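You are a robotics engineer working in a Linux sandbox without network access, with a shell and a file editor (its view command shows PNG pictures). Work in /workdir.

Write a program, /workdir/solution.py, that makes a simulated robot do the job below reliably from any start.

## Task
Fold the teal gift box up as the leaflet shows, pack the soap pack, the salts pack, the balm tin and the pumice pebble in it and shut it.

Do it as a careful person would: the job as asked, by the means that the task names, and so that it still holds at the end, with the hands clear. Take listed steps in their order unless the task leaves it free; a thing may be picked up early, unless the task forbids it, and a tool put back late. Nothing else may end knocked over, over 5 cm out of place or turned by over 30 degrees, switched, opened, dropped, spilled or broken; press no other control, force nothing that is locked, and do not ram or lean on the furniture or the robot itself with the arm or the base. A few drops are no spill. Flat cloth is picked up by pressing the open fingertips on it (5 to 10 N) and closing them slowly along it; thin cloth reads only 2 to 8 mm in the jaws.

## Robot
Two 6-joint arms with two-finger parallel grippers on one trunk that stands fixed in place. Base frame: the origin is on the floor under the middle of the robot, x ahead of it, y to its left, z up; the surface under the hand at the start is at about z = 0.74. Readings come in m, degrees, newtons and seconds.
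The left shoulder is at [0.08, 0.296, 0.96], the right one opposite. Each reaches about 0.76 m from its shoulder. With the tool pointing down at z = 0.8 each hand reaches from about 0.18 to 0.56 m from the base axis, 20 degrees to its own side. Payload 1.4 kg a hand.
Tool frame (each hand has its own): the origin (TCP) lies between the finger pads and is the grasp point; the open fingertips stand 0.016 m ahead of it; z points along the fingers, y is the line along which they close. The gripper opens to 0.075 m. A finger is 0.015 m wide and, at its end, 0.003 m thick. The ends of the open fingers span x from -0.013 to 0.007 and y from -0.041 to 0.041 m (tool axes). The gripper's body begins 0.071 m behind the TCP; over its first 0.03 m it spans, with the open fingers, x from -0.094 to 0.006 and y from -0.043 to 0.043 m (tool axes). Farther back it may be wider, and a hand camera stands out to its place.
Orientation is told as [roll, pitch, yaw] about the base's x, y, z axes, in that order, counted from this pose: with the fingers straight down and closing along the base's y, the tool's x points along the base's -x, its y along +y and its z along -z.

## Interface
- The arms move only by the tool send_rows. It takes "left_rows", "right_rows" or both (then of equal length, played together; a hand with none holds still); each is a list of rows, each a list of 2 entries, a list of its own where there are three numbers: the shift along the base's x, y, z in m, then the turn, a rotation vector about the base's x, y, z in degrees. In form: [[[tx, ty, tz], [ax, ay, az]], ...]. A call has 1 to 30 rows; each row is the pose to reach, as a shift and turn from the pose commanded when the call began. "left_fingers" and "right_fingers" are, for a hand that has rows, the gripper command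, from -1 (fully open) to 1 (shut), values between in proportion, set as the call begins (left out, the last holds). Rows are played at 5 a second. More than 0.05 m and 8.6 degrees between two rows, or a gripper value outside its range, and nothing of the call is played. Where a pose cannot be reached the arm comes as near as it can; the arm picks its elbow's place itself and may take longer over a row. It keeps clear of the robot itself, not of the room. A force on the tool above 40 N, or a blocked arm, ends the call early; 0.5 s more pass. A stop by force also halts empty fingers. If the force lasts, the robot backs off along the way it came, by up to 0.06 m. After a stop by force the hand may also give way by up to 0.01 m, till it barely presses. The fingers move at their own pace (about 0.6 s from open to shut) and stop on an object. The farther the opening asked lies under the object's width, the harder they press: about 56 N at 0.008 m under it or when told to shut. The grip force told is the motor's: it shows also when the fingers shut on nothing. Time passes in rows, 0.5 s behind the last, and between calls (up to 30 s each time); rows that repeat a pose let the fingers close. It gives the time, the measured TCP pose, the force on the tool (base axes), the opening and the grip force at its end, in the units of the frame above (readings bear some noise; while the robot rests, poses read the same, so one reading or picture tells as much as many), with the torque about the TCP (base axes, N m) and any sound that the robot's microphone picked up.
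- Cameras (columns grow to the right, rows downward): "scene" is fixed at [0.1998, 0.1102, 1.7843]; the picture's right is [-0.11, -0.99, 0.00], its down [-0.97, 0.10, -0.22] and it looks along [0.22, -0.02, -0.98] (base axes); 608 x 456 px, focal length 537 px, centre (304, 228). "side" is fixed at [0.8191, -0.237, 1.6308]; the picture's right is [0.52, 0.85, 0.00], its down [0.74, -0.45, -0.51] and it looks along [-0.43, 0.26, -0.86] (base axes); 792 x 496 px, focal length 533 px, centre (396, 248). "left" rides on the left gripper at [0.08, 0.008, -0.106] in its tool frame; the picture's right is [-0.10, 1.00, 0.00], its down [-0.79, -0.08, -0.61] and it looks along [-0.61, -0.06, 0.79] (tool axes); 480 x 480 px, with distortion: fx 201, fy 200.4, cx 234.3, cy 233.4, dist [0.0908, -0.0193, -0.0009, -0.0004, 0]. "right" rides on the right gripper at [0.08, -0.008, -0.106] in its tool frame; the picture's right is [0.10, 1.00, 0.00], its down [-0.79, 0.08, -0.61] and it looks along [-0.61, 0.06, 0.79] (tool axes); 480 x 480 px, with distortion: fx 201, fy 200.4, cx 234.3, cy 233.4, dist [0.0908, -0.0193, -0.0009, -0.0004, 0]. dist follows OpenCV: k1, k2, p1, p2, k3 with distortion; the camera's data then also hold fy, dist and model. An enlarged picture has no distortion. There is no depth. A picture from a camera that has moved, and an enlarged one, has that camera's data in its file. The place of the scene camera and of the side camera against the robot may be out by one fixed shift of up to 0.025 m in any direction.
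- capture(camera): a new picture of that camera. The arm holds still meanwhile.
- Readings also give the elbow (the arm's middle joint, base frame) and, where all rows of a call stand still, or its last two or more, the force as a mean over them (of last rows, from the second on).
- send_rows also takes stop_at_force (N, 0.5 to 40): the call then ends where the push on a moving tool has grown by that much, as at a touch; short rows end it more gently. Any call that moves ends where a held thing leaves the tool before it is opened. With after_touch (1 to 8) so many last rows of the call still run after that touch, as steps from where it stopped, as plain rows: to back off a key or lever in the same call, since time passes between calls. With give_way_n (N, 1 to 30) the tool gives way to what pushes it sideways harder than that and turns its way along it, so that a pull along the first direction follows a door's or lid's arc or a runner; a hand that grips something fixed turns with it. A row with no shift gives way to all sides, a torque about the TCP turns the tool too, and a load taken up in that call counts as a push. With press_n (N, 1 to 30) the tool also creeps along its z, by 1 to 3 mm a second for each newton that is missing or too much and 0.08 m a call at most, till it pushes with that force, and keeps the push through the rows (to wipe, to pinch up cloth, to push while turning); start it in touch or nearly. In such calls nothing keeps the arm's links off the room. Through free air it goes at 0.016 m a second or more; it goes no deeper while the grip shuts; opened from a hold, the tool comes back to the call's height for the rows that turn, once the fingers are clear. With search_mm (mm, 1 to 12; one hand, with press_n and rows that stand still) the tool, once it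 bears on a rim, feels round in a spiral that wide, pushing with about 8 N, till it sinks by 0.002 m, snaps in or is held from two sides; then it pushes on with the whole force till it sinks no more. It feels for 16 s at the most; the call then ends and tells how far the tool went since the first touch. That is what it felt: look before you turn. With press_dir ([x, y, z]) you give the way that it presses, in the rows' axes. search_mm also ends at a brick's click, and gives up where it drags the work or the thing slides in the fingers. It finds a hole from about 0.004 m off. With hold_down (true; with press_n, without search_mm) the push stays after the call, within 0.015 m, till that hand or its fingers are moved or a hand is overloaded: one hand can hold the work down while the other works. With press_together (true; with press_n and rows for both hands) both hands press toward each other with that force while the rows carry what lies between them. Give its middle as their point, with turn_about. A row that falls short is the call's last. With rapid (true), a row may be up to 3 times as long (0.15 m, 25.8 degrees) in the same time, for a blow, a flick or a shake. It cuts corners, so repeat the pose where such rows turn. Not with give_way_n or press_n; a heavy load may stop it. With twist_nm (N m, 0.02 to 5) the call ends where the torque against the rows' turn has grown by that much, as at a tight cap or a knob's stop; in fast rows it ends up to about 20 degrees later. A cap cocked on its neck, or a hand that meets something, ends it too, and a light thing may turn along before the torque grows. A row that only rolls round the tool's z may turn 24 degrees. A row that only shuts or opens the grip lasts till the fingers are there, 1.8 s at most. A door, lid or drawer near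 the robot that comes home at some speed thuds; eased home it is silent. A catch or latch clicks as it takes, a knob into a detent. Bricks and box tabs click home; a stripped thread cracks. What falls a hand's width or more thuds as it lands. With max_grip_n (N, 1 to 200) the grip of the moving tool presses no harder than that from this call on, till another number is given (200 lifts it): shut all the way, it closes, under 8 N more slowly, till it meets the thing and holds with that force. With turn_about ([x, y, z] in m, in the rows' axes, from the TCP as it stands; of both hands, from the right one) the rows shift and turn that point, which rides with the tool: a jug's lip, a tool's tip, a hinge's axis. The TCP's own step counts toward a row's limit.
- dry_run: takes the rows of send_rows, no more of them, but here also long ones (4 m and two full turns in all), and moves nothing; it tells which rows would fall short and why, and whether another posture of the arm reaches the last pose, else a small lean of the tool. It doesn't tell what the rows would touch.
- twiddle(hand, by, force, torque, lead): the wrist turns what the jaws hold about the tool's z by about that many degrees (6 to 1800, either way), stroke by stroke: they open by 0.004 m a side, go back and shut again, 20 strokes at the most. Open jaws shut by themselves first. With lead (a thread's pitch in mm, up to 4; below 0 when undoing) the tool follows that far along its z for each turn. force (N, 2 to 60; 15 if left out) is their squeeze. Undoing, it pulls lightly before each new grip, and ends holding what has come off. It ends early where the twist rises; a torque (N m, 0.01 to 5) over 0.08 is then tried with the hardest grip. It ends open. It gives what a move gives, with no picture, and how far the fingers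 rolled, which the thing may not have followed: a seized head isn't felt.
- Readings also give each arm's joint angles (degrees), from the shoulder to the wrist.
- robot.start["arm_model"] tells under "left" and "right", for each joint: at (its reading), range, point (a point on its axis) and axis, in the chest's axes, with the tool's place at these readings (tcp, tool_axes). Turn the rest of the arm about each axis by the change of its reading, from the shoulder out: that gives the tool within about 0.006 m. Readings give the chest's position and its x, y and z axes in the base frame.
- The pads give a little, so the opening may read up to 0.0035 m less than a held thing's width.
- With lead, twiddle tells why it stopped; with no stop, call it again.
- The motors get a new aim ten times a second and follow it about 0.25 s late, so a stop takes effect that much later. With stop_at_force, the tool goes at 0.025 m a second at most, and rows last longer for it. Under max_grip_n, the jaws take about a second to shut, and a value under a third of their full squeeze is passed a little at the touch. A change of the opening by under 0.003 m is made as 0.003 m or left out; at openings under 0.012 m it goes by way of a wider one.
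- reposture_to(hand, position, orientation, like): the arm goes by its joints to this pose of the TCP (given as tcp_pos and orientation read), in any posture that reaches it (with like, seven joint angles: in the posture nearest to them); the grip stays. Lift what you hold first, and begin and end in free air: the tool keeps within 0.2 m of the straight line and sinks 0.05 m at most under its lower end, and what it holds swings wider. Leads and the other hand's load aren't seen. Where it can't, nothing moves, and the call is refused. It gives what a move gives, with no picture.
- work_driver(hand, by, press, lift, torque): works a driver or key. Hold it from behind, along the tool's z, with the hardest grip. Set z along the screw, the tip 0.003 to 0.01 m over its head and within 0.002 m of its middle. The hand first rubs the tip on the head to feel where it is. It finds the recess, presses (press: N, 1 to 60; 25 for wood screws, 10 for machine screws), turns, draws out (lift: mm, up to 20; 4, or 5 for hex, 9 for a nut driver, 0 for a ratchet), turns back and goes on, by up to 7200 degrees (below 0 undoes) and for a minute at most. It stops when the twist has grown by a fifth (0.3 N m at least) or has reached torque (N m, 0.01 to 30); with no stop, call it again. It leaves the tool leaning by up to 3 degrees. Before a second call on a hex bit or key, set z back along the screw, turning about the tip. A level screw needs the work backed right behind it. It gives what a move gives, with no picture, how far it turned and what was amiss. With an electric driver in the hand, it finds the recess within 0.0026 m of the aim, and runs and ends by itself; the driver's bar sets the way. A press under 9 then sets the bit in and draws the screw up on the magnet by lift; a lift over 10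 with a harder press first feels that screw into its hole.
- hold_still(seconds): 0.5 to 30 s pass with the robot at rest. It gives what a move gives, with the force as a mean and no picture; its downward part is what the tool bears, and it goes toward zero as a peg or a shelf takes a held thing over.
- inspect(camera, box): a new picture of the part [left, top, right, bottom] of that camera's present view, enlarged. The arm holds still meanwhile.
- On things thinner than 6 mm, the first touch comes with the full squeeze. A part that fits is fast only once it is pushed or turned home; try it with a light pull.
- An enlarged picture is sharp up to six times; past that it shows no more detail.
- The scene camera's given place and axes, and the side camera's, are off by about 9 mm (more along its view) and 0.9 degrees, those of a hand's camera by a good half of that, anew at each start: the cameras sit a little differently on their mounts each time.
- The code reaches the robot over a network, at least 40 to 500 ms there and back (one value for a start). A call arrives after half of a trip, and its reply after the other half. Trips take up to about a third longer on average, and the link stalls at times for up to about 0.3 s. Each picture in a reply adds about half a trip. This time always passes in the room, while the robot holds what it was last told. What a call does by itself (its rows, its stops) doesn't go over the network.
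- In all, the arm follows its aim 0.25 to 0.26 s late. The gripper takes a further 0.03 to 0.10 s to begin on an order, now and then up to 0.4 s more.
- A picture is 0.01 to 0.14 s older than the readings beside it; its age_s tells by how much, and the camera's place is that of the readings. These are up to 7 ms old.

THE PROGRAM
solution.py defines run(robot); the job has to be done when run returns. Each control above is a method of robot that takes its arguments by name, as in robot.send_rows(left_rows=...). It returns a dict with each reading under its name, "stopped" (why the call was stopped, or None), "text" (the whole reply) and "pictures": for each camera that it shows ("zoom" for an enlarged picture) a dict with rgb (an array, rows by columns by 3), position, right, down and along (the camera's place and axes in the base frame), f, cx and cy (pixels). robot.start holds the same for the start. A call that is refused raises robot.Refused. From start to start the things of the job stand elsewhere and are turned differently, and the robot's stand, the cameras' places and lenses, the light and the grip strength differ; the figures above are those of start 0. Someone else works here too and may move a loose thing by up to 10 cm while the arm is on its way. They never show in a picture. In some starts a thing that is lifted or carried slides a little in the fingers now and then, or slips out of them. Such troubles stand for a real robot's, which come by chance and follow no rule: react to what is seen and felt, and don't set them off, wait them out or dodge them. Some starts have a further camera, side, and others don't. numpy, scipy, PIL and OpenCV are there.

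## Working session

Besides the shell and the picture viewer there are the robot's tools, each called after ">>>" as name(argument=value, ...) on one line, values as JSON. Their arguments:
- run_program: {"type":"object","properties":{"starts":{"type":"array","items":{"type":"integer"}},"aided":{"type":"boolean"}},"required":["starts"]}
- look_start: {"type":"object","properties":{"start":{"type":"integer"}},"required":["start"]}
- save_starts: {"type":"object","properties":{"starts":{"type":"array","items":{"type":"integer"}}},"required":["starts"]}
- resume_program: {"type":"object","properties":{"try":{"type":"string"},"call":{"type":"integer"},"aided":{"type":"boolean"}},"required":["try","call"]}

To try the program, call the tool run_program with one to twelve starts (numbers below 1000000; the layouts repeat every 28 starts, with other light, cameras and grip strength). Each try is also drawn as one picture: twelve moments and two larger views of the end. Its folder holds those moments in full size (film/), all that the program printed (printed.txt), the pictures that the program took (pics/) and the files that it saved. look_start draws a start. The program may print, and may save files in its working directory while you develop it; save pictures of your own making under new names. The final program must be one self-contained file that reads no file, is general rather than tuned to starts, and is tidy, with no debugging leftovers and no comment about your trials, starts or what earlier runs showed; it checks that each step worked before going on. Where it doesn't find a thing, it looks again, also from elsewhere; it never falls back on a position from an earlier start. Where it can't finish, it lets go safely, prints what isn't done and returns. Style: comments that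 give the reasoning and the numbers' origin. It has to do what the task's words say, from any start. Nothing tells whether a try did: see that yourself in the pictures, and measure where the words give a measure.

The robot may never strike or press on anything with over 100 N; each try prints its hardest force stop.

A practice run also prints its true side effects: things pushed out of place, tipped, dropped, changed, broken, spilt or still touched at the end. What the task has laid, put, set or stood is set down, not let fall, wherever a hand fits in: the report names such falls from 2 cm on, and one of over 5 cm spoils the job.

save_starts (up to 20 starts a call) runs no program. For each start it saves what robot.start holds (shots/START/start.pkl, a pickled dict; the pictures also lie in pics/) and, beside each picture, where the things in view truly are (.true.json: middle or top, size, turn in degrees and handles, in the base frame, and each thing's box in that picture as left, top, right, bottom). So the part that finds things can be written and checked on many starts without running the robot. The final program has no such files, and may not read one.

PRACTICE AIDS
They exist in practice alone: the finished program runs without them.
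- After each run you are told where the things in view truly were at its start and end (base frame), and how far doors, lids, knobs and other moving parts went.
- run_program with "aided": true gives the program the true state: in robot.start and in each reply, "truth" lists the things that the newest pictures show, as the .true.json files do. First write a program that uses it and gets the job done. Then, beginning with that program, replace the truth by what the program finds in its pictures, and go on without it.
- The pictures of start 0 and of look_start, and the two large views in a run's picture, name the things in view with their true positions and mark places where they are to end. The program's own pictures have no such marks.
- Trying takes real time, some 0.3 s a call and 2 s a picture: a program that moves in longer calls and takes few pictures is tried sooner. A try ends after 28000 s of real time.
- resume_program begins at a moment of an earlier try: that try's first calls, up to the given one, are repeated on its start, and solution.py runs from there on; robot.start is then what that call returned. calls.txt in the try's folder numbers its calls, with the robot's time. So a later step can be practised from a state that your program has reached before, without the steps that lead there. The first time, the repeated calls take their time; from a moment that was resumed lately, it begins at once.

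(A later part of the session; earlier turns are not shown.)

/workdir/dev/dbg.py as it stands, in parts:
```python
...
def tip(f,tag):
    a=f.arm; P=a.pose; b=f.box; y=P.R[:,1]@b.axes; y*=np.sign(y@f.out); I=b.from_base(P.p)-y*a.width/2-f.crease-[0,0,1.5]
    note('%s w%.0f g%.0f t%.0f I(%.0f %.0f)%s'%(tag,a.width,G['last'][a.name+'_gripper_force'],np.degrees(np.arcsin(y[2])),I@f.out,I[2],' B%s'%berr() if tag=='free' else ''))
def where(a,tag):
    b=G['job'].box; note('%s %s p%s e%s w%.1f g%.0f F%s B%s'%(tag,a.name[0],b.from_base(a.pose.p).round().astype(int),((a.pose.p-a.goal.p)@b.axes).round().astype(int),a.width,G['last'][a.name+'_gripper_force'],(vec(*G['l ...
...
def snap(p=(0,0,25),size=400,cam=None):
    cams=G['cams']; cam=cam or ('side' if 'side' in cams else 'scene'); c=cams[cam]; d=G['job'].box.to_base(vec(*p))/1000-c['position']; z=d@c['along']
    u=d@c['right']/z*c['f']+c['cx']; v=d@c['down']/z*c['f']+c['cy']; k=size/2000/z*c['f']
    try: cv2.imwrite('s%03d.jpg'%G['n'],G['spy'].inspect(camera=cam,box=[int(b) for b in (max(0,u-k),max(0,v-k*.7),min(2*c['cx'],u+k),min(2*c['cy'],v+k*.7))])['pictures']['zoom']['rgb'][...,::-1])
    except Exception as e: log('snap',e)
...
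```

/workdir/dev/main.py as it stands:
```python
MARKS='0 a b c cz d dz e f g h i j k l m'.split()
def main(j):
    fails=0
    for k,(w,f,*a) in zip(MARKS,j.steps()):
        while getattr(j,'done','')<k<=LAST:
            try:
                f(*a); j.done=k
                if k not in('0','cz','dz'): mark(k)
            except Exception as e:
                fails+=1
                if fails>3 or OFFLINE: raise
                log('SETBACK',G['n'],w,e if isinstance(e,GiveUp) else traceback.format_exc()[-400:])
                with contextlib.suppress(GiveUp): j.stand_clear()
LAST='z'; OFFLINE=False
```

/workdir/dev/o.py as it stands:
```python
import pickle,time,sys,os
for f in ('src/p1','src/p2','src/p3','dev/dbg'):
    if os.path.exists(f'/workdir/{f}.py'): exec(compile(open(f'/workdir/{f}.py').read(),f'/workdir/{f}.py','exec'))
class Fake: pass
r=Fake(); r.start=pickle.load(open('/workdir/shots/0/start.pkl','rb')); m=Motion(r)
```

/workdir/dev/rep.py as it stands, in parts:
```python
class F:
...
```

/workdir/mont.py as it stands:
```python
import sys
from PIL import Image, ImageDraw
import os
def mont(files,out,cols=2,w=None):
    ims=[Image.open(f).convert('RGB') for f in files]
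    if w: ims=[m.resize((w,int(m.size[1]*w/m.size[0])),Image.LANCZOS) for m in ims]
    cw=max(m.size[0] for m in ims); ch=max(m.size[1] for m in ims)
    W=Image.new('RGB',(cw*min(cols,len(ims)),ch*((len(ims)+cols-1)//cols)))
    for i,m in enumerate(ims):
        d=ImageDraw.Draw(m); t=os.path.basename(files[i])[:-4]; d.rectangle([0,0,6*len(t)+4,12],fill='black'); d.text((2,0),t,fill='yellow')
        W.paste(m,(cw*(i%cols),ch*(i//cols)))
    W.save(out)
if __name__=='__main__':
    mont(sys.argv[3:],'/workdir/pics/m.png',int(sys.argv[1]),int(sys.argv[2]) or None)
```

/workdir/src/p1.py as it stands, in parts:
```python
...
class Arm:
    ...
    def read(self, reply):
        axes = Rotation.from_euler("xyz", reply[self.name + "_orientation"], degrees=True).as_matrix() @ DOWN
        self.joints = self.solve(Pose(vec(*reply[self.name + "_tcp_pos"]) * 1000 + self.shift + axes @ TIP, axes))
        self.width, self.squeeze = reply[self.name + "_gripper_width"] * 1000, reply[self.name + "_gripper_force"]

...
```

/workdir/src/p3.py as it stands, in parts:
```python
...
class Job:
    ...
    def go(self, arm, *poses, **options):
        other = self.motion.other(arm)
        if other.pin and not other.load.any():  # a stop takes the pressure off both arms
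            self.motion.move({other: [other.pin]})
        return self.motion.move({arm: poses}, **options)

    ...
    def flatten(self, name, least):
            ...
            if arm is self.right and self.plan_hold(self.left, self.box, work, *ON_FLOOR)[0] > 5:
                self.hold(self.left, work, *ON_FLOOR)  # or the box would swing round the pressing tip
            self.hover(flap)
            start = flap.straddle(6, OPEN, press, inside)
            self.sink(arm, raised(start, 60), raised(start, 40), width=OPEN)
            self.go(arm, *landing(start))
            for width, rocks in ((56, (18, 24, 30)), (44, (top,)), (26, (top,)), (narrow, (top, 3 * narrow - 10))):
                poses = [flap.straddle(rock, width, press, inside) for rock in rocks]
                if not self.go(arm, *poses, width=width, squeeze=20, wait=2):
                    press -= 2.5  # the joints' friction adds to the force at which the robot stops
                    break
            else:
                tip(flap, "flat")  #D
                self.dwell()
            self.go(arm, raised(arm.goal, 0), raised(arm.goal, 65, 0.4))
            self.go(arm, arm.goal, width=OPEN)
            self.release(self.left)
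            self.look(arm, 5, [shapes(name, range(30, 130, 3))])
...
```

View /workdir/pics/m.png

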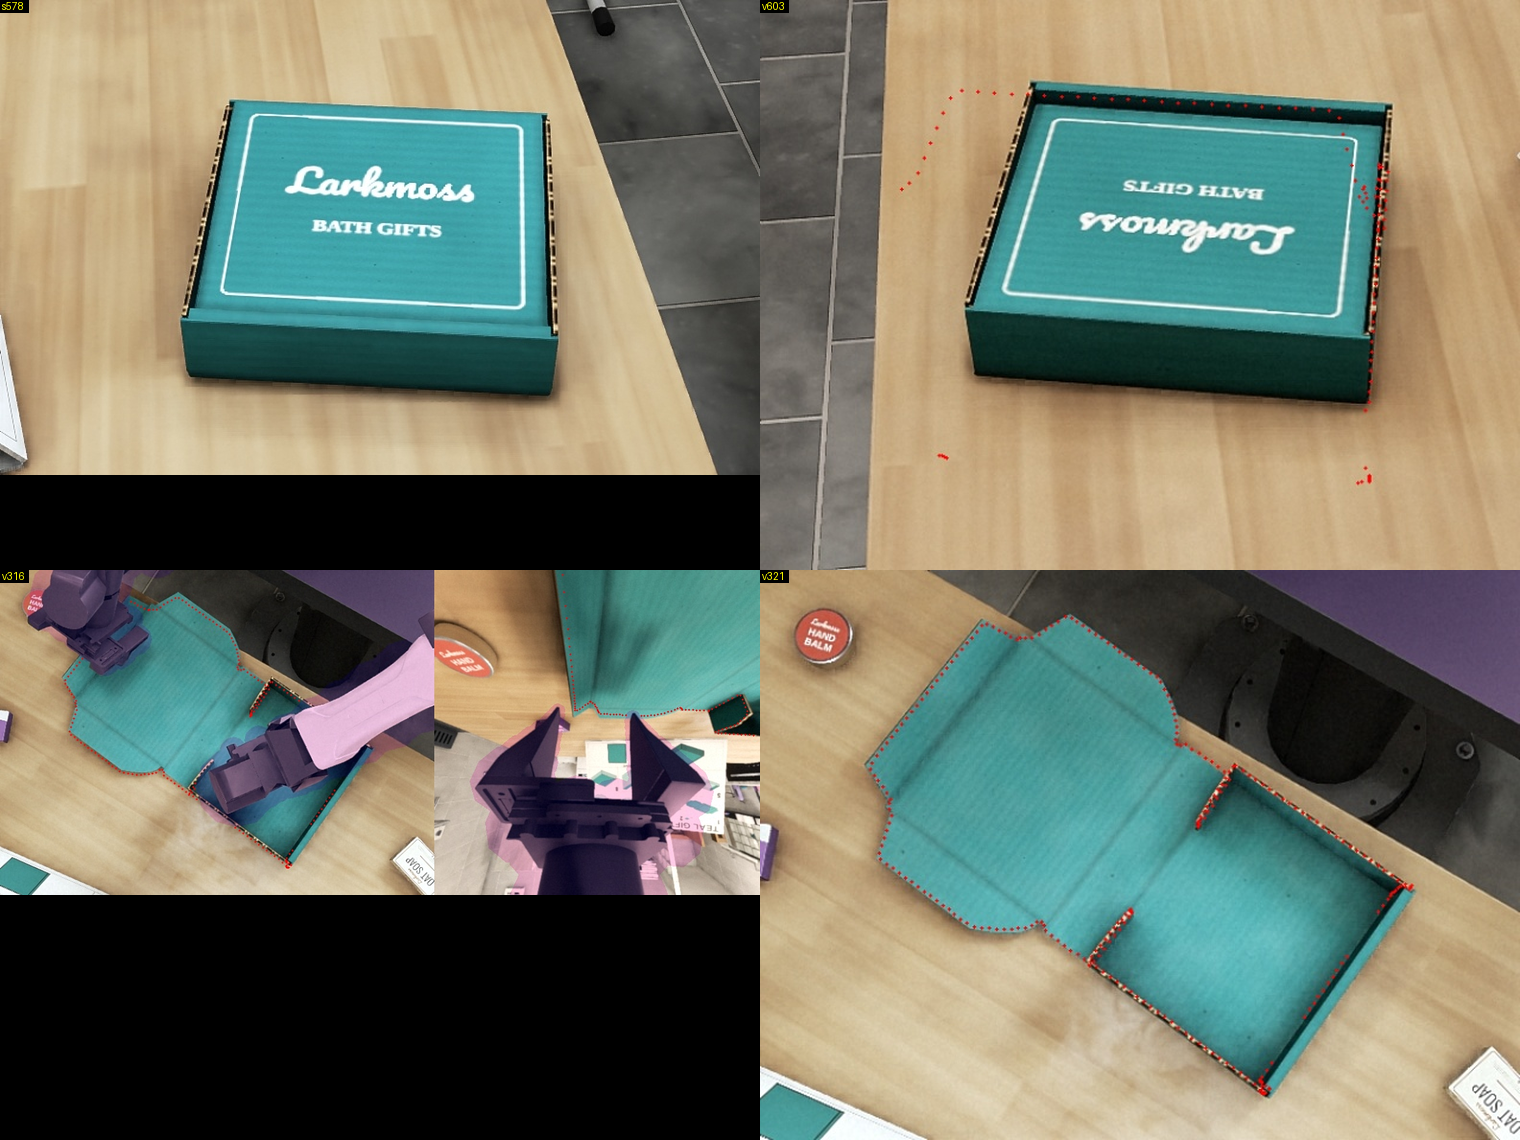

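```bash
cd /workdir && ls runs/101_start133/pics | grep png | awk -F_ '$1>=420 && $1<=462' | tr '\n' ' '; python3 mont.py 2 760 runs/101_start133/film/08_999s.png runs/101_start133/film/09_1238s.png; ls runs/101_start133/v4[2-6]*; grep -n "ON_FLOOR" src/*.py | head -3; sed -n 766,772p src/p3.py; sed -n 385,409p src/p3.py; sed -n 447,482p src/p3.py
```

```text
420_zoom.png 421_right.png 425_zoom.png 426_left.png 429_zoom.png 430_right.png 442_zoom.png 443_right.png 447_zoom.png 448_right.png 455_zoom.png 456_right.png 459_zoom.png 460_right.png runs/101_start133/v421.jpg
runs/101_start133/v426.jpg
runs/101_start133/v430.jpg
runs/101_start133/v441.jpg
runs/101_start133/v448.jpg
runs/101_start133/v452.jpg
runs/101_start133/v463.jpg
src/p3.py:7:ON_FLOOR = list(itertools.product((-30, 0, 30), (-20, 0))), (0, -15, -30)
src/p3.py:648:            if arm is self.right and self.plan_hold(self.left, self.box, work, *ON_FLOOR)[0] > 5:
src/p3.py:649:                self.hold(self.left, work, *ON_FLOOR)  # or the box would swing round the pressing tip
    def pin(self, arm, aim, press):
        """Pin the box to the table with a hand's closed fingertips."""
        self.park(self.motion.other(arm))
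        self.approach(arm, lambda: raised(aim(), 50), 0)
        arm.pin = pressing(aim(), press)
        self.go(arm, *landing(arm.pin))

    def suit(self, plan, good, what):
        """Get a plan whose merit is good, carrying the box to where there is one. `plan` gives (merit, plan)."""
        def merit(place, to_beat):
            """The least merit around a place, as the box won't end just there."""
            worth = good
            for error in ((0, 0, 0), (4, 5, -1.3), (-4, -5, 1.3), (4, 0, 1.3), (-4, 0, -1.3)):
                if worth > to_beat:
                    worth = min(worth, plan(self.box.copy(place=vec(*place) + error))[0])
            return worth

        tried = []
        for short in (0, 4, 7, 10, 20):
            worth, best = plan(self.box)
            if worth >= good - short:
                return best
            merits = {}
            for place in self.places():
                if place not in tried and good not in merits.values():
                    merits[place] = merit(place, max(merits.values(), default=-np.inf))
            tried.append(max(merits, key=merits.get))
            if worth >= max(merits[tried[-1]], good - 20):  # it is poor, but will do, and no place is better
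                return best
            self.carry(vec(*tried[-1]))
        raise GiveUp(f"no arm can work at the {what}")

    def plan_flap(self, name, box, way=(), failed=None):
        """The arm and stance that can rock farthest at a flap, leaning along the crease no more than needed.

        The hand must also be able to hold the flap with the box at each place along a way. After a stance has
        failed, one that faces the other way is preferred.
        """
        obstacles = self.obstacles(box.pressed(), [name])
        plans = []
        for flap in self.stances(name, box, (0, 6, -6, 12, -12)):  # leaning more, only the pad's corner meets the edge
            arm = flap.arm

            def free(rock):
                width = flap.wide if rock < 0 else flap.length
                extreme = flap.by_faces(90 + rock) if rock > 0 else flap.straddle(rock, width, 0, 12, 10)
                return min(self.room(arm, flap.straddle(rock, width, 20, flap.INSIDE * (rock < 0)), width, obstacles),
                           arm.comfort([extreme])) > 2

            # To pry, the outer fingertip has to come down either on the table or, with the edge, well beyond it.
            inland, flat = self.inland(flap, flap.length), flap.angle < 33
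            if flat and -9 < inland < 16 or self.inland(flap) < (8 if flat or not way else -60):
                continue
            room = min(self.room(arm, flap.straddle(0, flap.wide, 0, flap.INSIDE, above), flap.wide,
                                 obstacles) for above in (0, 35))
            if room < 2 or not free(-3):
                continue
            if way and arm.comfort([raised(flap.by_faces(90, box=each), up) for each in way for up in (0, 45)]) < 3:
                continue
            flap.last = max(itertools.takewhile(free, (20, 30, 40, 45, 50, 55, 60)), default=0)
            if inland < 0:  # the outer finger can dip below the table's top
                flap.dip = min(itertools.takewhile(free, (-10, -15, -20)), default=0)
            extras = flap.last - flap.dip - 1.4 * abs(flap.lean) + min(room, 15)
            stretch = max(55 - arm.solve(flap.straddle(0, flap.wide))[2], 0)  # a straight arm doesn't land truly
            plans.append((min(flap.last, 40) + 0.3 * extras - stretch, flap))
        return max(plans, default=(0, None),
                   key=lambda plan: plan[0] - 7 * bool(failed and plan[1].sense == failed.sense))
```

View /workdir/pics/m.png

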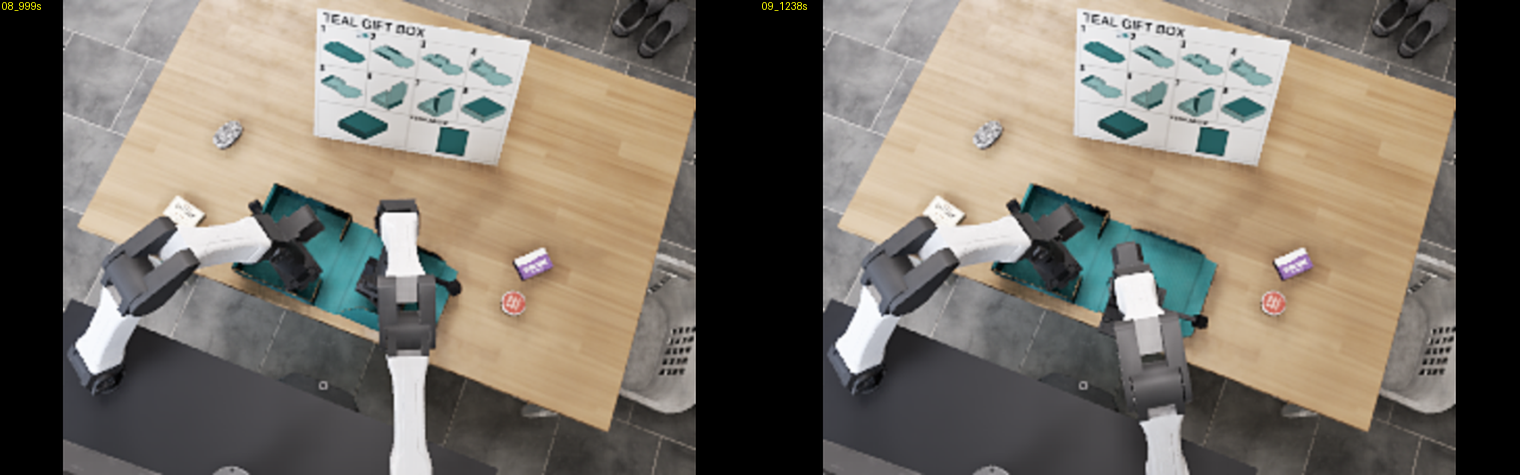

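```bash
cd /workdir && cat b.sh; ls dev | head -80; cat dev/f.py | head -60; grep -n "missed" -c runs/101_start133/out.txt; awk '$1>=421 && $1<=463' runs/101_start133/out.txt | head -40; ls runs/101_start133 | grep -v "^v\|^mark"
```

```text
cd /workdir; cat src/p[0-9].py dev/dbg.py dev/${M:-main}.py > solution.py; echo "LAST=\"${L:-z}\"" >> solution.py
if [ -n "$1" ]; then echo "STATE='$(base64 -w0 runs/$1/mark_$2.pkl)'" >> solution.py; grep "MARK $2 " runs/$1/out.txt; fi
python3 -m py_compile solution.py
D.pkl
a1.py
a2.py
a3.py
a4.py
a5.py
a6.py
a7.py
a8.py
a9.py
body.py
c1.py
c2.py
c3.py
c4.py
c5.py
cal.pkl
dbg.py
dl.py
ds.py
e1.py
e2.py
e3.py
e4.py
e5.py
e6.py
e7.py
e8.py
e9.py
f.py
fb.py
flat.py
fr.py
fr2.py
fr3.py
fs.py
ft.py
g1.py
g2.py
g3.py
i1.py
i2.py
i3.py
i4.py
k1.py
kin.py
l1.py
l2.py
lib0.py
lib1.py
lib2.py
lint.py
m1.py
m2.py
m3.py
m4.py
m5.py
m6.py
m7.py
m8.py
main.py
o.py
off.py
p3_old.txt
probe.pkl
r1.py
r2.py
r3.py
r4.py
rep.py
s1.py
s2.py
st.py
st2.py
strokes.py
t1.py
t2.py
t3.py
things.py
tr.py
# offline kinematic run: python3 dev/f.py START...   (no physics, no pictures)
exec(open('/workdir/dev/o.py').read()); exec(open('/workdir/dev/main.py').read())
import json; G["an"]={}
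def log(*a): pass
VERBOSE=V='-v' in sys.argv
def note(s,on=True):
    if s.startswith('pinned'): G['cs']+=' p'+s[10:]
    if on and (V or s.startswith(('route','hold'))): print('  ',s)
OFFLINE=True; fine=tip=where=snap=mark=keep=seen=lambda *a,**k:None
def play(self,tracks,width=None,squeeze=200,wait=0):
    for a,t in tracks.items():
        sl=min(a.slack(q) for q,_ in t); cl=min(a.clearance(q+a.wound(q,l),a.width,self.other(a).present_balls()) for q,l in t[::2])
        if sl<-1 or cl<-3: print('   !!',[f.name+':%d'%f.lineno for f in traceback.extract_stack() if f.name not in('go','move','play','main','<module>')],'slack %.0f clear %.0f'%(sl,cl))
        a.joints=a.aim=a.command=t[-1][0]; a.squeeze=50; a.load=t[-1][1]
        if width is not None: a.width=max(width,48 if squeeze==GENTLE and width==0 else 2.5)
    G['t']+=(len(t)+wait)/5+.8; return True
Motion.play=play
def look(self,arm,slid=0,moved=()):
    who=traceback.extract_stack()[-2].name; up=sys._getframe(2).f_locals
    for sh in moved:
        for n in sh[0]:
            self.box[n]={'pry':30,'twist_wing':6 if n=='back wall' else 32,'let_go':6 if n=='back wall' else .56*up.get('most',85),'turn_ear':.56*G.get('top',0) if 'ear' in n else 84,'flatten':98,'roll_front':90,'shut':90}.get(who,sh[len(sh)//2][n])
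    return True
Sight.sees_lid_down=lambda s:True; Job.dwell=lambda s:None; Sight.take=lambda *a:None; Sight.update=lambda *a:0; Sight.matched=1
Job.sightings=lambda s,*a: list(s.things.items())
_g=Job.gather_front
def gf(s,f): _g(s,f); s.motion.clicks+=2; return True
Job.gather_front=gf
_l=Job.latch_front
def lf(s,f): _l(s,f); G['cs']+=' R%s'%s.box.numbers[:3].astype(int)
Job.latch_front=lf
_c=Job.carry
def carry(s,p): G['cs']=G.get('cs','')+' %s%s'%(sys._getframe(1).f_locals.get('what'),p.astype(int)); _c(s,p)
Job.carry=carry; Job.look=look; Job.bite=lambda s,f,p:(f.dip,0)
for s in [int(a) for a in sys.argv[1:] if a.isdigit()]:
    r.start=pickle.load(open(f'shots/{s}/start.pkl','rb')); j=G['job']=Job(r); T={}; G['t']=0; G['packed']=set(); G['cs']=''
    for cam in('scene','side','left','right'):
        for k in (s,s+28):
            if os.path.exists(f:=f'shots/{k}/pics/000_{cam}.true.json'): T.update({t['name']:t for t in json.load(open(f))['things']})
    def fb():
        j.park(*j.arms); j.box.numbers[:3]=truebox({'truth':T.values()})[0]; j.back=j.box.numbers[0]+215; j.edge={0:202,1:213,5:257,6:270,7:255,13:205,14:267,15:319,22:258,25:309}.get(s,j.box.numbers[0]-185-s%4*15)
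    def sv(): j.stand_clear(); j.things={n:Sighting(1,vec(*T[n]['centre'][:2],.74)*1000,T[n]['yaw']) if n not in j.laid else Sighting(1,j.box.to_base(vec(*SPOTS[n],CARD)),j.box.numbers[2]) for n in THINGS if n in T}
    j.find_blank=fb; j.survey=sv
    try: main(j); print(s,'ok',j.edge,j.box.numbers[:3],'T%.0f'%G['t'],G.pop('cs',''))
    except GiveUp as e: print(s,'GIVEUP',e,j.edge,j.box.numbers[:3])
9
421 free B[4 4 0] nW64/64
441 flattened B[4 5 0] fw90/90 wt80/90 iw100/90 fs?/90 fbe?/92 fW?/95 nW72/73
463 flattened B[4 4 1] wt79/90 nW76/77
calls.txt
film
film.png
out.txt
pics
printed.txt
s784.jpg
solution.py
track.txt
```

```bash
cd /workdir && cat dev/dbg.py | head -120; cat dev/main.py; head -3 runs/101_start133/track.txt; awk '$1>=428 && $1<=460' runs/101_start133/track.txt | cut -c1-220
```

```text
VERBOSE=False
np.set_printoptions(precision=1,suppress=True,linewidth=200)
def truebox(r):
    T={t['name']:t for t in r.get('truth') or []}; b=T.get('teal gift box')
    an={k[14:].replace('left','far').replace('right','near').replace('lid wing','wing'):t['now'] for k,t in T.items() if 'now' in t}
    return (vec(b['centre'][0]*1000,b['centre'][1]*1000,b['yaw']%360-180) if b else None),an
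def overlay(v,box):
    im=v.rgb.astype('u1').copy(); im[v.free==0]=im[v.free==0]*[1,.8,.8]+[0,0,30]
    for p in v.edges(box)[2]: cv2.circle(im,tuple(p.round().astype(int).tolist()),1,(255,0,0),-1)
    return im[...,::-1]
import sys,builtins,pickle,base64,traceback,os
G={'out':None,'n':0,'last':None,'an':{},'tb':None,'T':{}}
def log(*a):
    if G['out'] is None: G['out']=open('out.txt','w')
    builtins.print(*a,file=G['out'],flush=True)
AB={n:''.join(w[0] for w in n.split()) for n in CREASES}; AB['far wing']='fW'; AB['near wing']='nW'
def angs(box=None):
    box=box or G['job'].box
    return ' '.join('%s%s/%.0f'%(AB[n],'%.0f'%G['an'][n] if n in G['an'] else '?',box[n]) for n in CREASES if (abs(G['an'].get(n,0))>2 or abs(box[n])>3) and G.setdefault('pr',{}).get(n)!=(k:=(round(G["an"].get(n,0)/(1 if n in("wall top","inner wall") else 3)),round(box[n]/3))) and not G['pr'].update({n:k}))
def note(s,on=True):
    if on and G['last']: log(G['n'],s,angs())
def tip(f,tag):
    a=f.arm; P=a.pose; b=f.box; y=P.R[:,1]@b.axes; y*=np.sign(y@f.out); I=b.from_base(P.p)-y*a.width/2-f.crease-[0,0,1.5]
    note('%s w%.0f g%.0f t%.0f I(%.0f %.0f)%s'%(tag,a.width,G['last'][a.name+'_gripper_force'],np.degrees(np.arcsin(y[2])),I@f.out,I[2],' B%s'%berr() if tag=='free' else ''))
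def where(a,tag):
    b=G['job'].box; note('%s %s p%s e%s w%.1f g%.0f F%s B%s'%(tag,a.name[0],b.from_base(a.pose.p).round().astype(int),((a.pose.p-a.goal.p)@b.axes).round().astype(int),a.width,G['last'][a.name+'_gripper_force'],(vec(*G['last'][a.name+'_contact_force'])@b.axes).round().astype(int),None if G['tb'] is None else (G['tb']-b.numbers[:3]).round().astype(int)))
def keep(vs,job): cv2.imwrite('v%03d.jpg'%G['n'],np.hstack([cv2.resize(o:=overlay(v,job.box),(o.shape[1]*480//o.shape[0],480),interpolation=cv2.INTER_AREA) for v in vs]))
def berr(): return None if G['tb'] is None else (G['tb']-G['job'].box.numbers[:3]).round().astype(int)
def seen(f): note('things '+' '.join('%s%s'%(n[:2],(np.r_[t.place[:2]-vec(*G['T'][n]['centre'][:2])*1000,(t.yaw-G['T'][n]['yaw']+90)%180-90] if n in G['T'] else np.r_[t.place[:2],t.yaw]).round().astype(int)) for n,t in f.items()))
def snap(p=(0,0,25),size=400,cam=None):
    cams=G['cams']; cam=cam or ('side' if 'side' in cams else 'scene'); c=cams[cam]; d=G['job'].box.to_base(vec(*p))/1000-c['position']; z=d@c['along']
    u=d@c['right']/z*c['f']+c['cx']; v=d@c['down']/z*c['f']+c['cy']; k=size/2000/z*c['f']
    try: cv2.imwrite('s%03d.jpg'%G['n'],G['spy'].inspect(camera=cam,box=[int(b) for b in (max(0,u-k),max(0,v-k*.7),min(2*c['cx'],u+k),min(2*c['cy'],v+k*.7))])['pictures']['zoom']['rgb'][...,::-1])
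    except Exception as e: log('snap',e)
def track_log(tracks):
    with open('track.txt','a') as f:
        for a in tracks: builtins.print([x.name for x in traceback.extract_stack() if x.name not in('go','move','play','track_log')][-1],G['n'],a.side,abs(a.load).sum(),*np.r_[a.aim,a.command-a.aim,a.joints-a.aim,a.sense].round(2),file=f)
class Spy:
    def __init__(s,r): s._r=r; s.start=r.start; s.Refused=r.Refused
    def __getattr__(s,k):
        if k.startswith('_'): raise AttributeError(k)
        def g(**kw):
            G['n']+=1; r=getattr(s._r,k)(**kw)
            if r.get('truth'):
                tb,an=truebox(r); G['an']=an; G['tb']=tb; G['T'].update({t['name']:t for t in r['truth']})
            if k=='send_rows':
                G['last']=r
                for l in r['text'].split('\n'):
                    if not l.startswith(('left_','right_','chest','clock','truth','stops so')) and 'joints allow' not in l: log('  >>',G['n'],l.replace('(the readings are from after the stop)','').replace('; the commanded pose is now the measured one','').replace('approached as far as the arm can','').replace('the force on the tool passed its limit at','').replace('stopped in ','').replace(' hand)',')').replace('the held thing left the tool','lost').replace('the arm would meet','').replace('the arm was ','')[:110])
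            return r
        return g
def mark(name):
    j=G['job']; S=j.sight
    d=dict(n=G['n'],cams=G['cams'],state=S.state,cov=S.cov,mounts=S.mounts,tm=S.told_mounts,bent=S.bent,arms=[{k:v for k,v in a.__dict__.items() if k not in('offset','shift','pin')} for a in j.arms],job={k:v for k,v in j.__dict__.items() if k not in('motion','left','right','arms','sight','box')},last={k:v for k,v in G['last'].items() if k not in('truth','text','pictures')})
    d['job']['things']={n:tuple(t) for n,t in j.things.items()}
    pickle.dump(d,open(f'mark_{name}.pkl','wb')); log('MARK',name,G['n'],'T%.0f'%G['last']['clock'],j.box.numbers[:3].round())
def restore(d,spy):
    spy.start=dict(d['last'],pictures={k:dict(c,rgb=np.zeros(c['shape'],'u1')) for k,c in d['cams'].items()}); j=G['job']=Job(spy); S=j.sight
    S.state[:]=d['state']; S.cov=d['cov']; S.mounts=d['mounts']; S.told_mounts=d.get('tm'); S.bent=d.get('bent',set()); j.__dict__.update(d['job']); G.update(n=d['n'],cams=d['cams'],last=d['last'])
    j.things={n:Sighting(*t) for n,t in j.things.items()}
    for a,x in zip(j.arms,d['arms']): a.__dict__.update(x)
    return j
def run(robot):
    spy=G['spy']=Spy(robot)
    if 'STATE' in globals(): j=restore(pickle.loads(base64.b64decode(STATE)),spy)
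    else:
        j=G['job']=Job(spy); G['last']=robot.start; G['cams']={n:dict({k:v for k,v in c.items() if k!='rgb'},shape=c['rgb'].shape) for n,c in robot.start['pictures'].items()}
    try: main(j)
    except Exception: log(traceback.format_exc()[-500:] if sys.exc_info()[0]!=GiveUp else 'GIVEUP %s'%sys.exc_info()[1])
def fine(): log('    fine',*('%s%.1f'%(AB[n],G['an'].get(n,-1)) for n in('front wall','wall top','inner wall','far side','near side','far front ear','near front ear')))
MARKS='0 a b c cz d dz e f g h i j k l m'.split()
def main(j):
    fails=0
    for k,(w,f,*a) in zip(MARKS,j.steps()):
        while getattr(j,'done','')<k<=LAST:
            try:
                f(*a); j.done=k
                if k not in('0','cz','dz'): mark(k)
            except Exception as e:
                fails+=1
                if fails>3 or OFFLINE: raise
                log('SETBACK',G['n'],w,e if isinstance(e,GiveUp) else traceback.format_exc()[-400:])
                with contextlib.suppress(GiveUp): j.stand_clear()
LAST='z'; OFFLINE=False
travel 1 -1 0.0 -40.49 10.77 98.23 71.0 0.0 -0.49 -0.42 1.3 0.7 -1.0 0.85 0.8 0.11 0.43 -0.12 -0.01 0.1 -0.09 -1.0 1.0 1.0 -1.0 1.0 1.0
travel 2 1 0.0 40.52 10.8 98.19 71.0 0.0 0.52 0.42 -0.79 0.7 -1.0 0.85 0.8 0.11 -0.51 0.25 -0.66 0.79 0.21 1.0 -0.39 1.0 -1.0 1.0 1.0
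find_blank 4 1 0.0 -8.86 26.17 77.73 76.1 0.0 -8.86 -0.42 1.3 -0.9 1.0 0.85 -0.09 -0.62 0.05 0.54 -0.59 -0.0 0.18 -1.0 1.0 -1.0 1.0 1.0 -0.12
```

```bash
cd /workdir && awk '$1=="flatten" && $2>=428' runs/101_start133/track.txt | cut -c1-200 | head -12; echo; awk '$1=="flatten" && $2>=638 && $2<=650' runs/101_start133/track.txt | cut -c1-200;  for d in runs/101_start1*; do echo $d; awk '$1=="flatten" && $3==-1 && $4>0' $d/track.txt | tail -5 | cut -c1-150; done 2>/dev/null | head -50
```

```text
flatten 432 -1 20.784703425063086 31.85 32.6 116.11 33.31 5.79 -55.81 -0.22 2.67 2.18 -0.88 6.17 -1.33 0.03 0.36 -0.09 -0.01 0.47 -0.12 -0.53 -1.0 -0.04 1.0 1.0 -1.0
flatten 433 -1 20.510209563108315 25.03 52.49 84.2 67.42 15.89 -65.74 -0.42 5.72 0.5 -11.99 1.63 -3.32 0.28 1.3 -0.94 0.19 -0.32 0.67 -1.0 1.0 -1.0 1.0 1.0 -1.0
flatten 434 -1 20.354598242591198 22.99 64.31 66.72 83.11 18.64 -70.01 -0.42 5.72 0.1 -16.66 0.48 -4.04 0.21 1.09 -0.66 -0.03 -0.26 0.45 -1.0 1.0 -1.0 1.0 1.0 -1.0
flatten 436 1 12.0 -34.59 38.83 104.78 27.15 -12.05 91.97 -0.21 4.66 1.13 2.78 -0.43 -1.19 -0.13 0.24 -0.21 0.46 -0.04 0.22 -0.51 1.0 -0.87 0.41 -0.29 -1.0
flatten 437 -1 0.0 23.1 59.0 62.81 92.87 18.22 -68.56 0.0 -1.7 -0.9 -5.87 -0.0 0.0 0.12 0.04 1.31 -8.48 0.05 0.09 0.0 -1.0 -1.0 1.0 -0.0 0.0
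flatten 438 -1 0.0 23.1 59.0 62.81 92.87 18.22 -68.56 0.0 -1.7 -0.9 -5.87 -0.0 0.0 0.1 0.12 1.11 -8.35 0.04 0.07 0.0 -1.0 -1.0 1.0 -0.0 0.0
flatten 454 -1 18.179533383795093 31.6 32.99 115.57 33.44 5.45 -56.73 -0.15 2.14 1.9 -0.59 5.51 -1.06 0.0 -0.15 0.62 -0.71 0.39 0.08 -0.35 -1.0 -0.03 1.0 1.0 -0.74
flatten 455 -1 17.941828619310197 24.94 53.05 83.31 67.83 15.33 -66.45 -0.42 5.18 0.33 -10.37 1.61 -3.01 -0.08 0.21 0.39 -0.75 0.23 0.32 -1.0 1.0 -1.0 1.0 1.0 -1.0
flatten 456 -1 17.807073138691113 22.94 64.98 65.55 83.67 18.01 -70.62 -0.42 5.18 -0.02 -14.47 0.61 -3.64 0.13 -0.36 1.39 -1.35 0.08 0.38 -1.0 1.0 -1.0 1.0 1.0 -1.0
flatten 458 1 12.0 -34.47 38.91 104.65 27.11 -11.95 91.35 -0.2 4.6 1.76 2.03 0.65 0.31 -0.07 0.12 0.03 0.18 -0.34 0.05 -0.48 0.95 -0.09 -0.35 1.0 0.87
flatten 459 -1 0.0 22.87 59.43 62.22 92.88 18.07 -69.12 -0.0 -1.7 -0.9 -5.88 -0.0 0.0 -0.05 0.22 0.47 -8.44 -0.0 -0.91 -0.0 -1.0 -1.0 1.0 -0.0 0.0
flatten 460 -1 0.0 22.87 59.43 62.22 92.88 18.07 -69.12 -0.0 -1.7 -0.9 -5.88 -0.0 0.0 -0.04 0.2 0.41 -8.47 -0.03 -0.87 -0.0 -1.0 -1.0 1.0 -0.0 0.0

flatten 641 -1 18.156774054220755 26.52 29.89 121.71 30.43 4.55 -63.75 -0.42 1.91 1.89 -0.08 5.59 -1.26 -0.0 -0.46 0.67 -0.12 0.4 -0.06 -1.0 -1.0 0.07 1.0 1.0 -1.0
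flatten 642 -1 17.92703063675032 20.78 50.02 89.73 65.19 12.37 -72.02 -0.42 4.95 0.2 -10.37 2.3 -3.01 0.22 -0.07 0.53 -0.36 -0.03 0.58 -1.0 1.0 -1.0 1.0 1.0 -1.0
flatten 643 -1 17.79678846551161 19.12 61.48 73.14 80.36 14.41 -75.41 -0.42 4.96 -0.16 -14.56 1.43 -3.64 0.14 0.01 0.52 -0.54 0.07 0.3 -1.0 1.0 -1.0 1.0 1.0 -1.0
flatten 644 -1 17.67537500234777 18.8 63.67 70.09 81.27 14.21 -75.66 -0.42 4.96 -0.22 -15.21 0.47 -3.64 0.3 0.26 0.38 -0.07 -0.01 0.02 -1.0 1.0 -1.0 1.0 0.03 -1.0
flatten 646 1 12.0 -39.63 40.79 101.05 27.37 -10.89 84.14 0.42 3.81 2.68 1.48 -1.25 0.41 -0.11 0.13 -0.24 0.77 0.17 -0.35 1.0 0.36 1.0 -1.0 -1.0 1.0
flatten 647 -1 0.0 20.71 41.91 87.81 71.17 11.27 -71.15 0.0 -1.7 -0.9 1.0 -0.0 0.0 0.13 0.5 -0.61 -1.0 0.37 0.07 0.0 -1.0 -1.0 1.0 -0.0 0.0
flatten 648 -1 0.0 20.71 41.91 87.81 71.17 11.27 -71.15 0.0 -1.7 -0.9 1.0 -0.0 0.0 0.15 0.43 -0.57 -0.53 0.33 0.07 0.0 -1.0 -1.0 1.0 -0.0 0.0
runs/101_start115
flatten 437 -1 20.776485013992932 36.69 32.68 121.23 40.03 -3.97 -51.86 0.18 1.88 1.71 -4.96 7.67 -2.21 0.07 0.04 0.45 -0.87 0.49 -0.13 0.44 -1.0 0.33
flatten 438 -1 20.4954877084445 28.81 49.57 94.69 69.26 6.03 -64.21 -0.42 5.0 -0.08 -14.27 4.47 -3.89 0.29 0.26 0.12 -0.8 -0.3 0.49 -1.0 1.0 -1.0 1.0 
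flatten 439 -1 20.337956669679368 26.43 59.41 81.08 82.18 8.69 -69.14 -0.42 5.01 -0.44 -18.34 3.06 -4.43 0.12 0.08 0.35 -0.95 0.09 0.22 -1.0 1.0 -1.0 
flatten 440 -1 20.193993576868134 25.95 61.38 78.51 82.81 8.38 -69.5 -0.42 5.02 -0.5 -19.01 1.54 -4.26 0.24 0.59 -0.25 -0.08 0.17 -0.23 -1.0 1.0 -1.0 
flatten 441 -1 20.115835625088554 26.5 57.99 83.28 76.86 6.83 -67.55 0.42 2.01 1.21 -19.71 1.54 -2.22 0.23 -0.28 0.98 -1.09 0.85 -0.85 1.0 -1.0 1.0 -1
runs/101_start120
flatten 441 -1 20.88801840791157 21.44 30.4 118.91 33.44 13.04 -49.38 -0.42 2.93 2.46 2.62 2.23 -0.44 -0.28 -0.02 0.46 0.13 0.01 -0.69 -1.0 -1.0 -0.21
flatten 442 -1 20.566658979971816 14.53 50.88 86.25 69.38 23.83 -58.64 -0.42 5.92 0.79 -9.58 -2.05 -2.76 0.11 0.39 -0.17 -0.09 -0.45 0.52 -1.0 1.0 -1.
flatten 443 -1 20.386500368124942 12.48 62.97 68.53 85.83 26.8 -62.88 -0.42 5.9 0.34 -14.67 -2.96 -3.66 -0.04 0.21 0.03 -0.33 -0.15 0.44 -1.0 1.0 -1.0
flatten 444 -1 20.22185858602685 12.11 65.25 65.36 86.89 26.59 -63.23 -0.42 5.89 0.27 -15.43 -4.03 -3.82 0.05 0.1 0.32 -0.29 -0.14 -0.01 -1.0 1.0 -1.0
flatten 445 -1 20.132474118002122 12.61 60.76 72.15 79.31 25.03 -61.57 0.42 2.9 2.01 -15.76 -4.78 -1.96 0.1 -0.34 1.19 -0.99 0.38 -0.43 1.0 -1.0 1.0 -
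runs/101_start124
flatten 451 -1 20.877316820222806 28.88 34.06 113.95 36.15 3.87 -53.4 -0.32 2.68 2.18 -1.31 6.04 -1.19 0.01 0.11 0.21 -0.37 0.32 -0.0 -0.76 -1.0 0.02 
flatten 452 -1 20.57042624927687 21.22 53.09 83.33 69.18 15.47 -64.5 -0.42 5.72 0.5 -11.9 1.02 -3.32 0.1 0.3 -0.04 -0.51 0.06 0.11 -1.0 1.0 -1.0 1.0 1
flatten 453 -1 20.396449145894444 18.88 64.61 66.37 84.63 18.68 -69.36 -0.42 5.72 0.1 -16.47 -0.24 -4.04 0.13 -0.43 1.0 -1.36 0.04 0.31 -1.0 1.0 -1.0 
flatten 454 -1 20.234265404392172 18.44 66.85 63.22 85.66 18.42 -69.74 -0.42 5.72 0.04 -17.18 -1.58 -4.04 0.16 0.11 0.33 -0.68 -0.14 -0.31 -1.0 1.0 -1
flatten 455 -1 20.14452288483976 19.01 62.61 69.66 78.53 16.67 -67.8 0.42 2.72 1.76 -17.69 -1.93 -2.09 0.2 -0.42 1.13 -1.0 0.71 -0.24 1.0 -1.0 1.0 -1.
runs/101_start125
flatten 423 -1 20.840270020341766 42.73 33.52 114.62 35.59 3.84 -41.08 0.42 2.55 2.06 -2.12 4.49 -1.21 0.54 0.05 0.43 -0.47 0.46 0.0 1.0 -1.0 0.0 1.0 
flatten 424 -1 20.546338637348395 33.25 50.24 88.33 64.88 18.36 -54.42 -0.42 5.59 0.48 -11.48 -0.27 -3.32 0.23 0.32 0.38 -0.27 0.54 0.23 -1.0 1.0 -1.0
flatten 425 -1 20.379708133032942 30.3 60.61 73.82 78.93 22.55 -60.46 -0.42 5.58 0.08 -15.84 -1.74 -4.04 0.35 0.08 1.06 -0.86 0.5 0.44 -1.0 1.0 -1.0 1
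flatten 426 -1 20.224372987701283 29.73 62.61 71.25 79.71 22.23 -60.97 -0.42 5.57 0.01 -16.52 -3.37 -4.04 0.41 0.47 0.6 -0.32 0.35 -0.29 -1.0 1.0 -1.0
flatten 427 -1 20.13842006055841 30.46 58.85 76.68 73.2 19.99 -58.59 0.42 2.58 1.74 -17.07 -3.49 -2.09 0.58 0.01 1.44 -0.84 1.16 -0.26 1.0 -1.0 1.0 -1
runs/101_start126
flatten 422 -1 20.79527715797785 41.36 33.49 116.8 38.67 0.82 -42.15 -0.27 2.23 1.87 -3.81 6.05 -0.73 -0.06 -0.06 0.34 -0.74 0.48 -0.23 -0.65 -1.0 0.1
flatten 423 -1 20.512262464010785 32.67 50.58 89.91 68.25 12.95 -55.19 -0.42 5.3 0.18 -13.22 2.13 -3.61 0.03 -0.01 0.29 -0.74 0.76 0.22 -1.0 1.0 -1.0 
flatten 424 -1 20.352729259096144 30.0 60.83 75.56 81.87 16.29 -60.69 -0.42 5.31 -0.19 -17.44 0.73 -4.24 -0.06 -0.07 0.37 -1.09 0.65 -0.03 -1.0 1.0 -1
flatten 425 -1 20.20549597093913 29.48 62.84 72.93 82.61 15.98 -61.12 -0.42 5.31 -0.26 -18.12 -0.86 -4.16 0.19 -0.07 0.55 -0.98 0.29 -0.32 -1.0 1.0 -1
flatten 426 -1 20.124798599323316 30.12 59.2 78.16 76.31 14.11 -58.94 0.42 2.31 1.46 -18.74 -0.91 -2.16 0.18 -0.82 1.68 -1.78 1.18 -0.54 1.0 -1.0 1.0 
runs/101_start127
flatten 458 -1 20.85955031760057 8.34 32.31 118.27 37.39 0.1 89.15 0.32 2.9 2.55 2.06 -4.22 0.91 -0.02 -0.38 0.56 0.04 -0.62 0.04 0.76 -1.0 0.09 1.0 1
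flatten 459 -1 20.558874573508252 8.69 54.6 81.79 75.58 -0.39 89.67 0.42 5.9 0.62 -11.02 -5.06 3.32 -0.06 -0.05 0.34 -0.17 -0.25 0.06 1.0 1.0 -1.0 1.0
flatten 460 -1 20.439115736327913 8.71 56.01 79.75 76.21 -0.39 89.69 0.42 5.9 0.57 -11.61 -5.02 3.32 -0.03 0.31 -0.03 0.56 -0.38 0.43 1.0 1.0 -1.0 1.0
flatten 461 -1 20.2594774805574 8.73 58.16 76.56 77.24 -0.37 89.71 0.42 5.9 0.49 -12.51 -4.95 3.32 -0.04 0.32 0.16 0.85 -0.32 0.51 1.0 1.0 -1.0 1.0 -0
flatten 462 -1 20.141596158538274 8.79 65.31 65.55 86.11 -0.44 89.81 0.42 5.91 0.27 -15.25 -4.78 3.69 -0.03 -0.16 1.31 -0.02 -0.34 0.49 1.0 1.0 -1.0 1
runs/101_start128
flatten 418 -1 20.890059212244825 44.11 32.73 115.02 32.57 4.29 -33.04 -0.17 2.5 1.98 -2.49 3.71 -1.33 -0.02 0.1 0.5 -0.69 0.1 -0.15 -0.4 -1.0 -0.05 1
flatten 419 -1 20.57871127780977 33.8 48.19 91.18 59.61 20.21 -47.31 -0.42 5.53 0.49 -11.15 -0.94 -3.32 0.2 0.21 0.65 -1.14 -0.49 0.44 -1.0 1.0 -1.0 1
flatten 420 -1 20.402207282883655 30.53 58.0 77.92 72.88 24.9 -53.88 -0.42 5.51 0.08 -15.38 -2.53 -4.04 0.29 0.19 0.64 -1.02 -0.7 0.48 -1.0 1.0 -1.0 1
flatten 421 -1 20.237667939885796 29.91 59.88 75.62 73.55 24.57 -54.47 -0.42 5.5 0.01 -16.05 -4.27 -4.04 0.36 0.01 1.1 -1.07 -0.44 -0.22 -1.0 1.0 -1.0
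flatten 422 -1 20.14662197517102 30.71 56.35 80.57 67.37 22.07 -51.89 0.42 2.51 1.74 -16.63 -4.29 -2.09 0.36 -0.51 1.92 -1.55 0.57 -0.05 1.0 -1.0 1.0 
runs/101_start129
flatten 413 -1 20.84413412818345 38.26 31.21 118.89 34.11 4.26 -45.72 0.28 2.34 1.99 -1.83 5.53 -1.33 0.1 -0.08 0.37 -0.25 0.41 -0.21 0.66 -1.0 -0.01 
flatten 414 -1 20.548851057596274 29.02 48.44 92.2 64.1 17.55 -58.69 -0.42 5.38 0.36 -11.69 0.27 -3.32 -0.09 0.25 0.17 -0.26 0.14 -0.08 -1.0 1.0 -1.0 
flatten 415 -1 20.381454277889816 26.21 58.77 78.02 77.95 21.26 -64.35 -0.42 5.38 -0.05 -16.15 -1.09 -4.04 -0.11 0.23 0.25 -0.59 -0.04 0.13 -1.0 1.0 -
flatten 416 -1 20.225404800571255 25.67 60.74 75.52 78.65 20.95 -64.82 -0.42 5.37 -0.12 -16.85 -2.65 -4.04 0.16 0.48 -0.09 0.02 -0.35 -0.33 -1.0 1.0 -
flatten 417 -1 20.139056605988454 26.36 57.05 80.74 72.23 18.94 -62.6 0.42 2.38 1.61 -17.38 -2.81 -2.09 0.2 -0.03 0.71 -0.38 0.36 -0.85 1.0 -1.0 1.0 -
runs/101_start130
flatten 433 -1 20.772516275412617 25.59 31.37 118.2 34.42 1.99 -69.26 -0.42 2.64 2.26 0.18 6.28 0.27 -0.04 0.39 0.05 -0.1 0.68 0.58 -1.0 -1.0 -0.01 1.
```

```bash
cd /workdir && cp src/p3.py bak/p3_101.py && cp src/p1.py bak/p1_101.py && cp src/p2.py bak/p2_101.py && python3 - <<'E'
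exec(open('/workdir/dev/rep.py').read()); rep=F('p3')
rep("""                if not self.go(arm, *poses, width=width, squeeze=20, wait=2):
                    press -= 2.5""","""                ok = self.go(arm, *poses, width=width, squeeze=20, wait=2)  #X
                tip(flap, "fl%d" % width); where(arm, "   "); snap((-97, -260, 20), 300)  #X
                if not ok:  #X
                    press -= 2.5""")
E
cat dev/rep.py; sed -n 186,210p src/p3.py; L=j ./b.sh 101_start133 i
```

```text
class F:
    def __init__(s,p): s.p='/workdir/src/%s.py'%p; s.s=open(s.p).read()
    def __call__(s,a,b):
        assert s.s.count(a)==1,(s.s.count(a),a)
        s.s=s.s.replace(a,b); open(s.p,'w').write(s.s)
    def between(s,a,b,new):
        i=s.s.index(a); k=s.s.index(b,i) if b else len(s.s); s.s=s.s[:i]+new+s.s[k:]; open(s.p,'w').write(s.s)
    # ------------------------------------------------------------------------------------ getting about

    def go(self, arm, *poses, **options):
        other = self.motion.other(arm)
        if other.pin and not other.load.any():  # a stop takes the pressure off both arms
            self.motion.move({other: [other.pin]})
        return self.motion.move({arm: poses}, **options)

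    def sink(self, arm, *poses, **options):
        """Come down slowly to the last pose, in free air, and learn the arm's error for the rest of the way."""
        self.go(arm, *poses[:-1], poses[-1]._replace(pace=0.22), wait=1, **options)
        arm.trim(0.9)

    def clamp(self, arm, pose):
        """Shut the jaws in a pose, and tell whether they hold one card. On one that yields, they take their time."""
        for squeeze in (50, 200, 45, 200):
            if self.go(arm, pose, width=0, squeeze=squeeze, wait=3) and arm.squeeze > 33:
                break
            where(arm, "weak %d" % squeeze)  #D
        return 1 < arm.width < 4

    def dwell(self):
        """A crease that is held folded for a while keeps 58 % of its angle, instead of 52 %."""
        self.motion.robot.hold_still(seconds=18)

MARK i 394 T859 [431.  86.  -5.]
```

>>> resume_program(try="101_start133", call=394, aided=true)

```text
start 133: the program ran to its end; ended at 1291 s after 215 calls; force stops 7, the hardest at 51 N; side effects: none; picture: runs/102_start133/film.png
truly, at the start (base frame, m): teal gift box middle [0.487, 0.107, 0.741], turned 163.0 degrees; soap pack middle [0.425, 0.346, 0.751], turned -93.0 degrees; teal gift box inside top [0.487, 0.106, 0.743], turned 163.0 degrees; salts pack middle [0.583, -0.395, 0.751], turned 135.0 degrees; balm tin middle [0.486, -0.381, 0.75], turned 177.0 degrees; pumice pebble middle [0.624, 0.339, 0.751], turned 159.0 degrees; teal gift box right side middle [0.367, 0.144, 0.741], turned to 0.0 degrees (shut 90.0, open 0.0); teal gift box right front ear middle [0.402, 0.256, 0.741], turned to -0.0 degrees (shut 90.0, open 0.0); teal gift box right back ear middle [0.334, 0.034, 0.741], turned to 0.0 degrees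 (shut 90.0, open 0.0); teal gift box front wall middle [0.521, 0.218, 0.741], turned to -0.0 degrees (shut 90.0, open 0.0); teal gift box wall top middle [0.529, 0.244, 0.741], turned to -0.0 degrees (shut 90.0, open 0.0); teal gift box inner wall middle [0.537, 0.27, 0.741], turned to 0.0 degrees (shut 90.0, open 0.0); teal gift box back wall middle [0.453, -0.003, 0.741], turned to -0.0 degrees (shut 90.0, open 0.0); teal gift box right lid wing middle [0.31, -0.078, 0.741], turned to 0.0 degrees (shut 90.0, open 0.0); teal gift box left side middle [0.608, 0.071, 0.741], turned to 0.0 degrees (shut 90.0, open 0.0); teal gift box left front ear middle [0.642, 0.183, 0.741], turned to -0.0 degrees (shut 90.0, open 0.0)
truly, at the end (base frame, m): teal gift box middle [0.44, 0.111, 0.741], turned -173.0 degrees; soap pack middle [0.417, 0.346, 0.751], turned -103.0 degrees; teal gift box inside top [0.441, 0.11, 0.743], turned -173.0 degrees; salts pack middle [0.583, -0.395, 0.751], turned 135.0 degrees; balm tin middle [0.486, -0.381, 0.75], turned 177.0 degrees; pumice pebble middle [0.624, 0.339, 0.751], turned 159.0 degrees; teal gift box right side middle [0.339, 0.099, 0.766], turned to 88.8 degrees (shut 90.0, open 0.0); teal gift box right lid wing middle [0.368, -0.128, 0.765], turned to 78.8 degrees (shut 90.0, open 0.0); teal gift box right back ear middle [0.376, 0.016, 0.766], turned to 93.4 degrees (shut 90.0, open 0.0); teal gift box lid middle [0.467, -0.113, 0.747], turned to -0.9 degrees (shut 90.0, open 0.0); teal gift box lid flap middle [0.479, -0.213, 0.763], turned to 41.3 degrees (shut 90.0, open 0.0); teal gift box back wall middle [0.454, -0.004, 0.743], turned to 2.9 degrees (shut 90.0, open 0.0); teal gift box inner wall middle [0.43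, 0.195, 0.767], turned to 99.7 degrees (shut 90.0, open 0.0); teal gift box right front ear middle [0.358, 0.19, 0.766], turned to 89.6 degrees (shut 90.0, open 0.0); teal gift box front wall middle [0.43, 0.202, 0.766], turned to 89.5 degrees (shut 90.0, open 0.0); teal gift box wall top middle [0.43, 0.199, 0.79], turned to 79.3 degrees (shut 90.0, open 0.0)
truly, parts that move: teal gift box right side turns from 90 (shut) to 0 (open) degrees: 0 at the start, 0 to 143.4 on the way, 88.8 at the end; teal gift box right front ear turns from 90 (shut) to 0 (open) degrees: -0 at the start, -16.7 to 145.9 on the way, 89.6 at the end; teal gift box right back ear turns from 90 (shut) to 0 (open) degrees: 0 at the start, -17 to 156.7 on the way, 93.4 at the end; teal gift box front wall turns from 90 (shut) to 0 (open) degrees: -0 at the start, -1.4 to 90.6 on the way, 89.5 at the end; teal gift box wall top turns from 90 (shut) to 0 (open) degrees: -0 at the start, -0.1 to 81.1 on the way, 79.3 at the end; teal gift box inner wall turns from 90 (shut) to 0 (open) degrees: 0 at the start, 0 to 147.5 on the way, 99.7 at the end; teal gift box back wall turns from 90 (shut) to 0 (open) degrees: -0 at the start, -4 to 79.5 on the way, 2.9 at the end; teal gift box right lid wing turns from 90 (shut) to 0 (open) degrees: 0 at the start, 0 to 137.8 on the way, 78.8 at the end
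```

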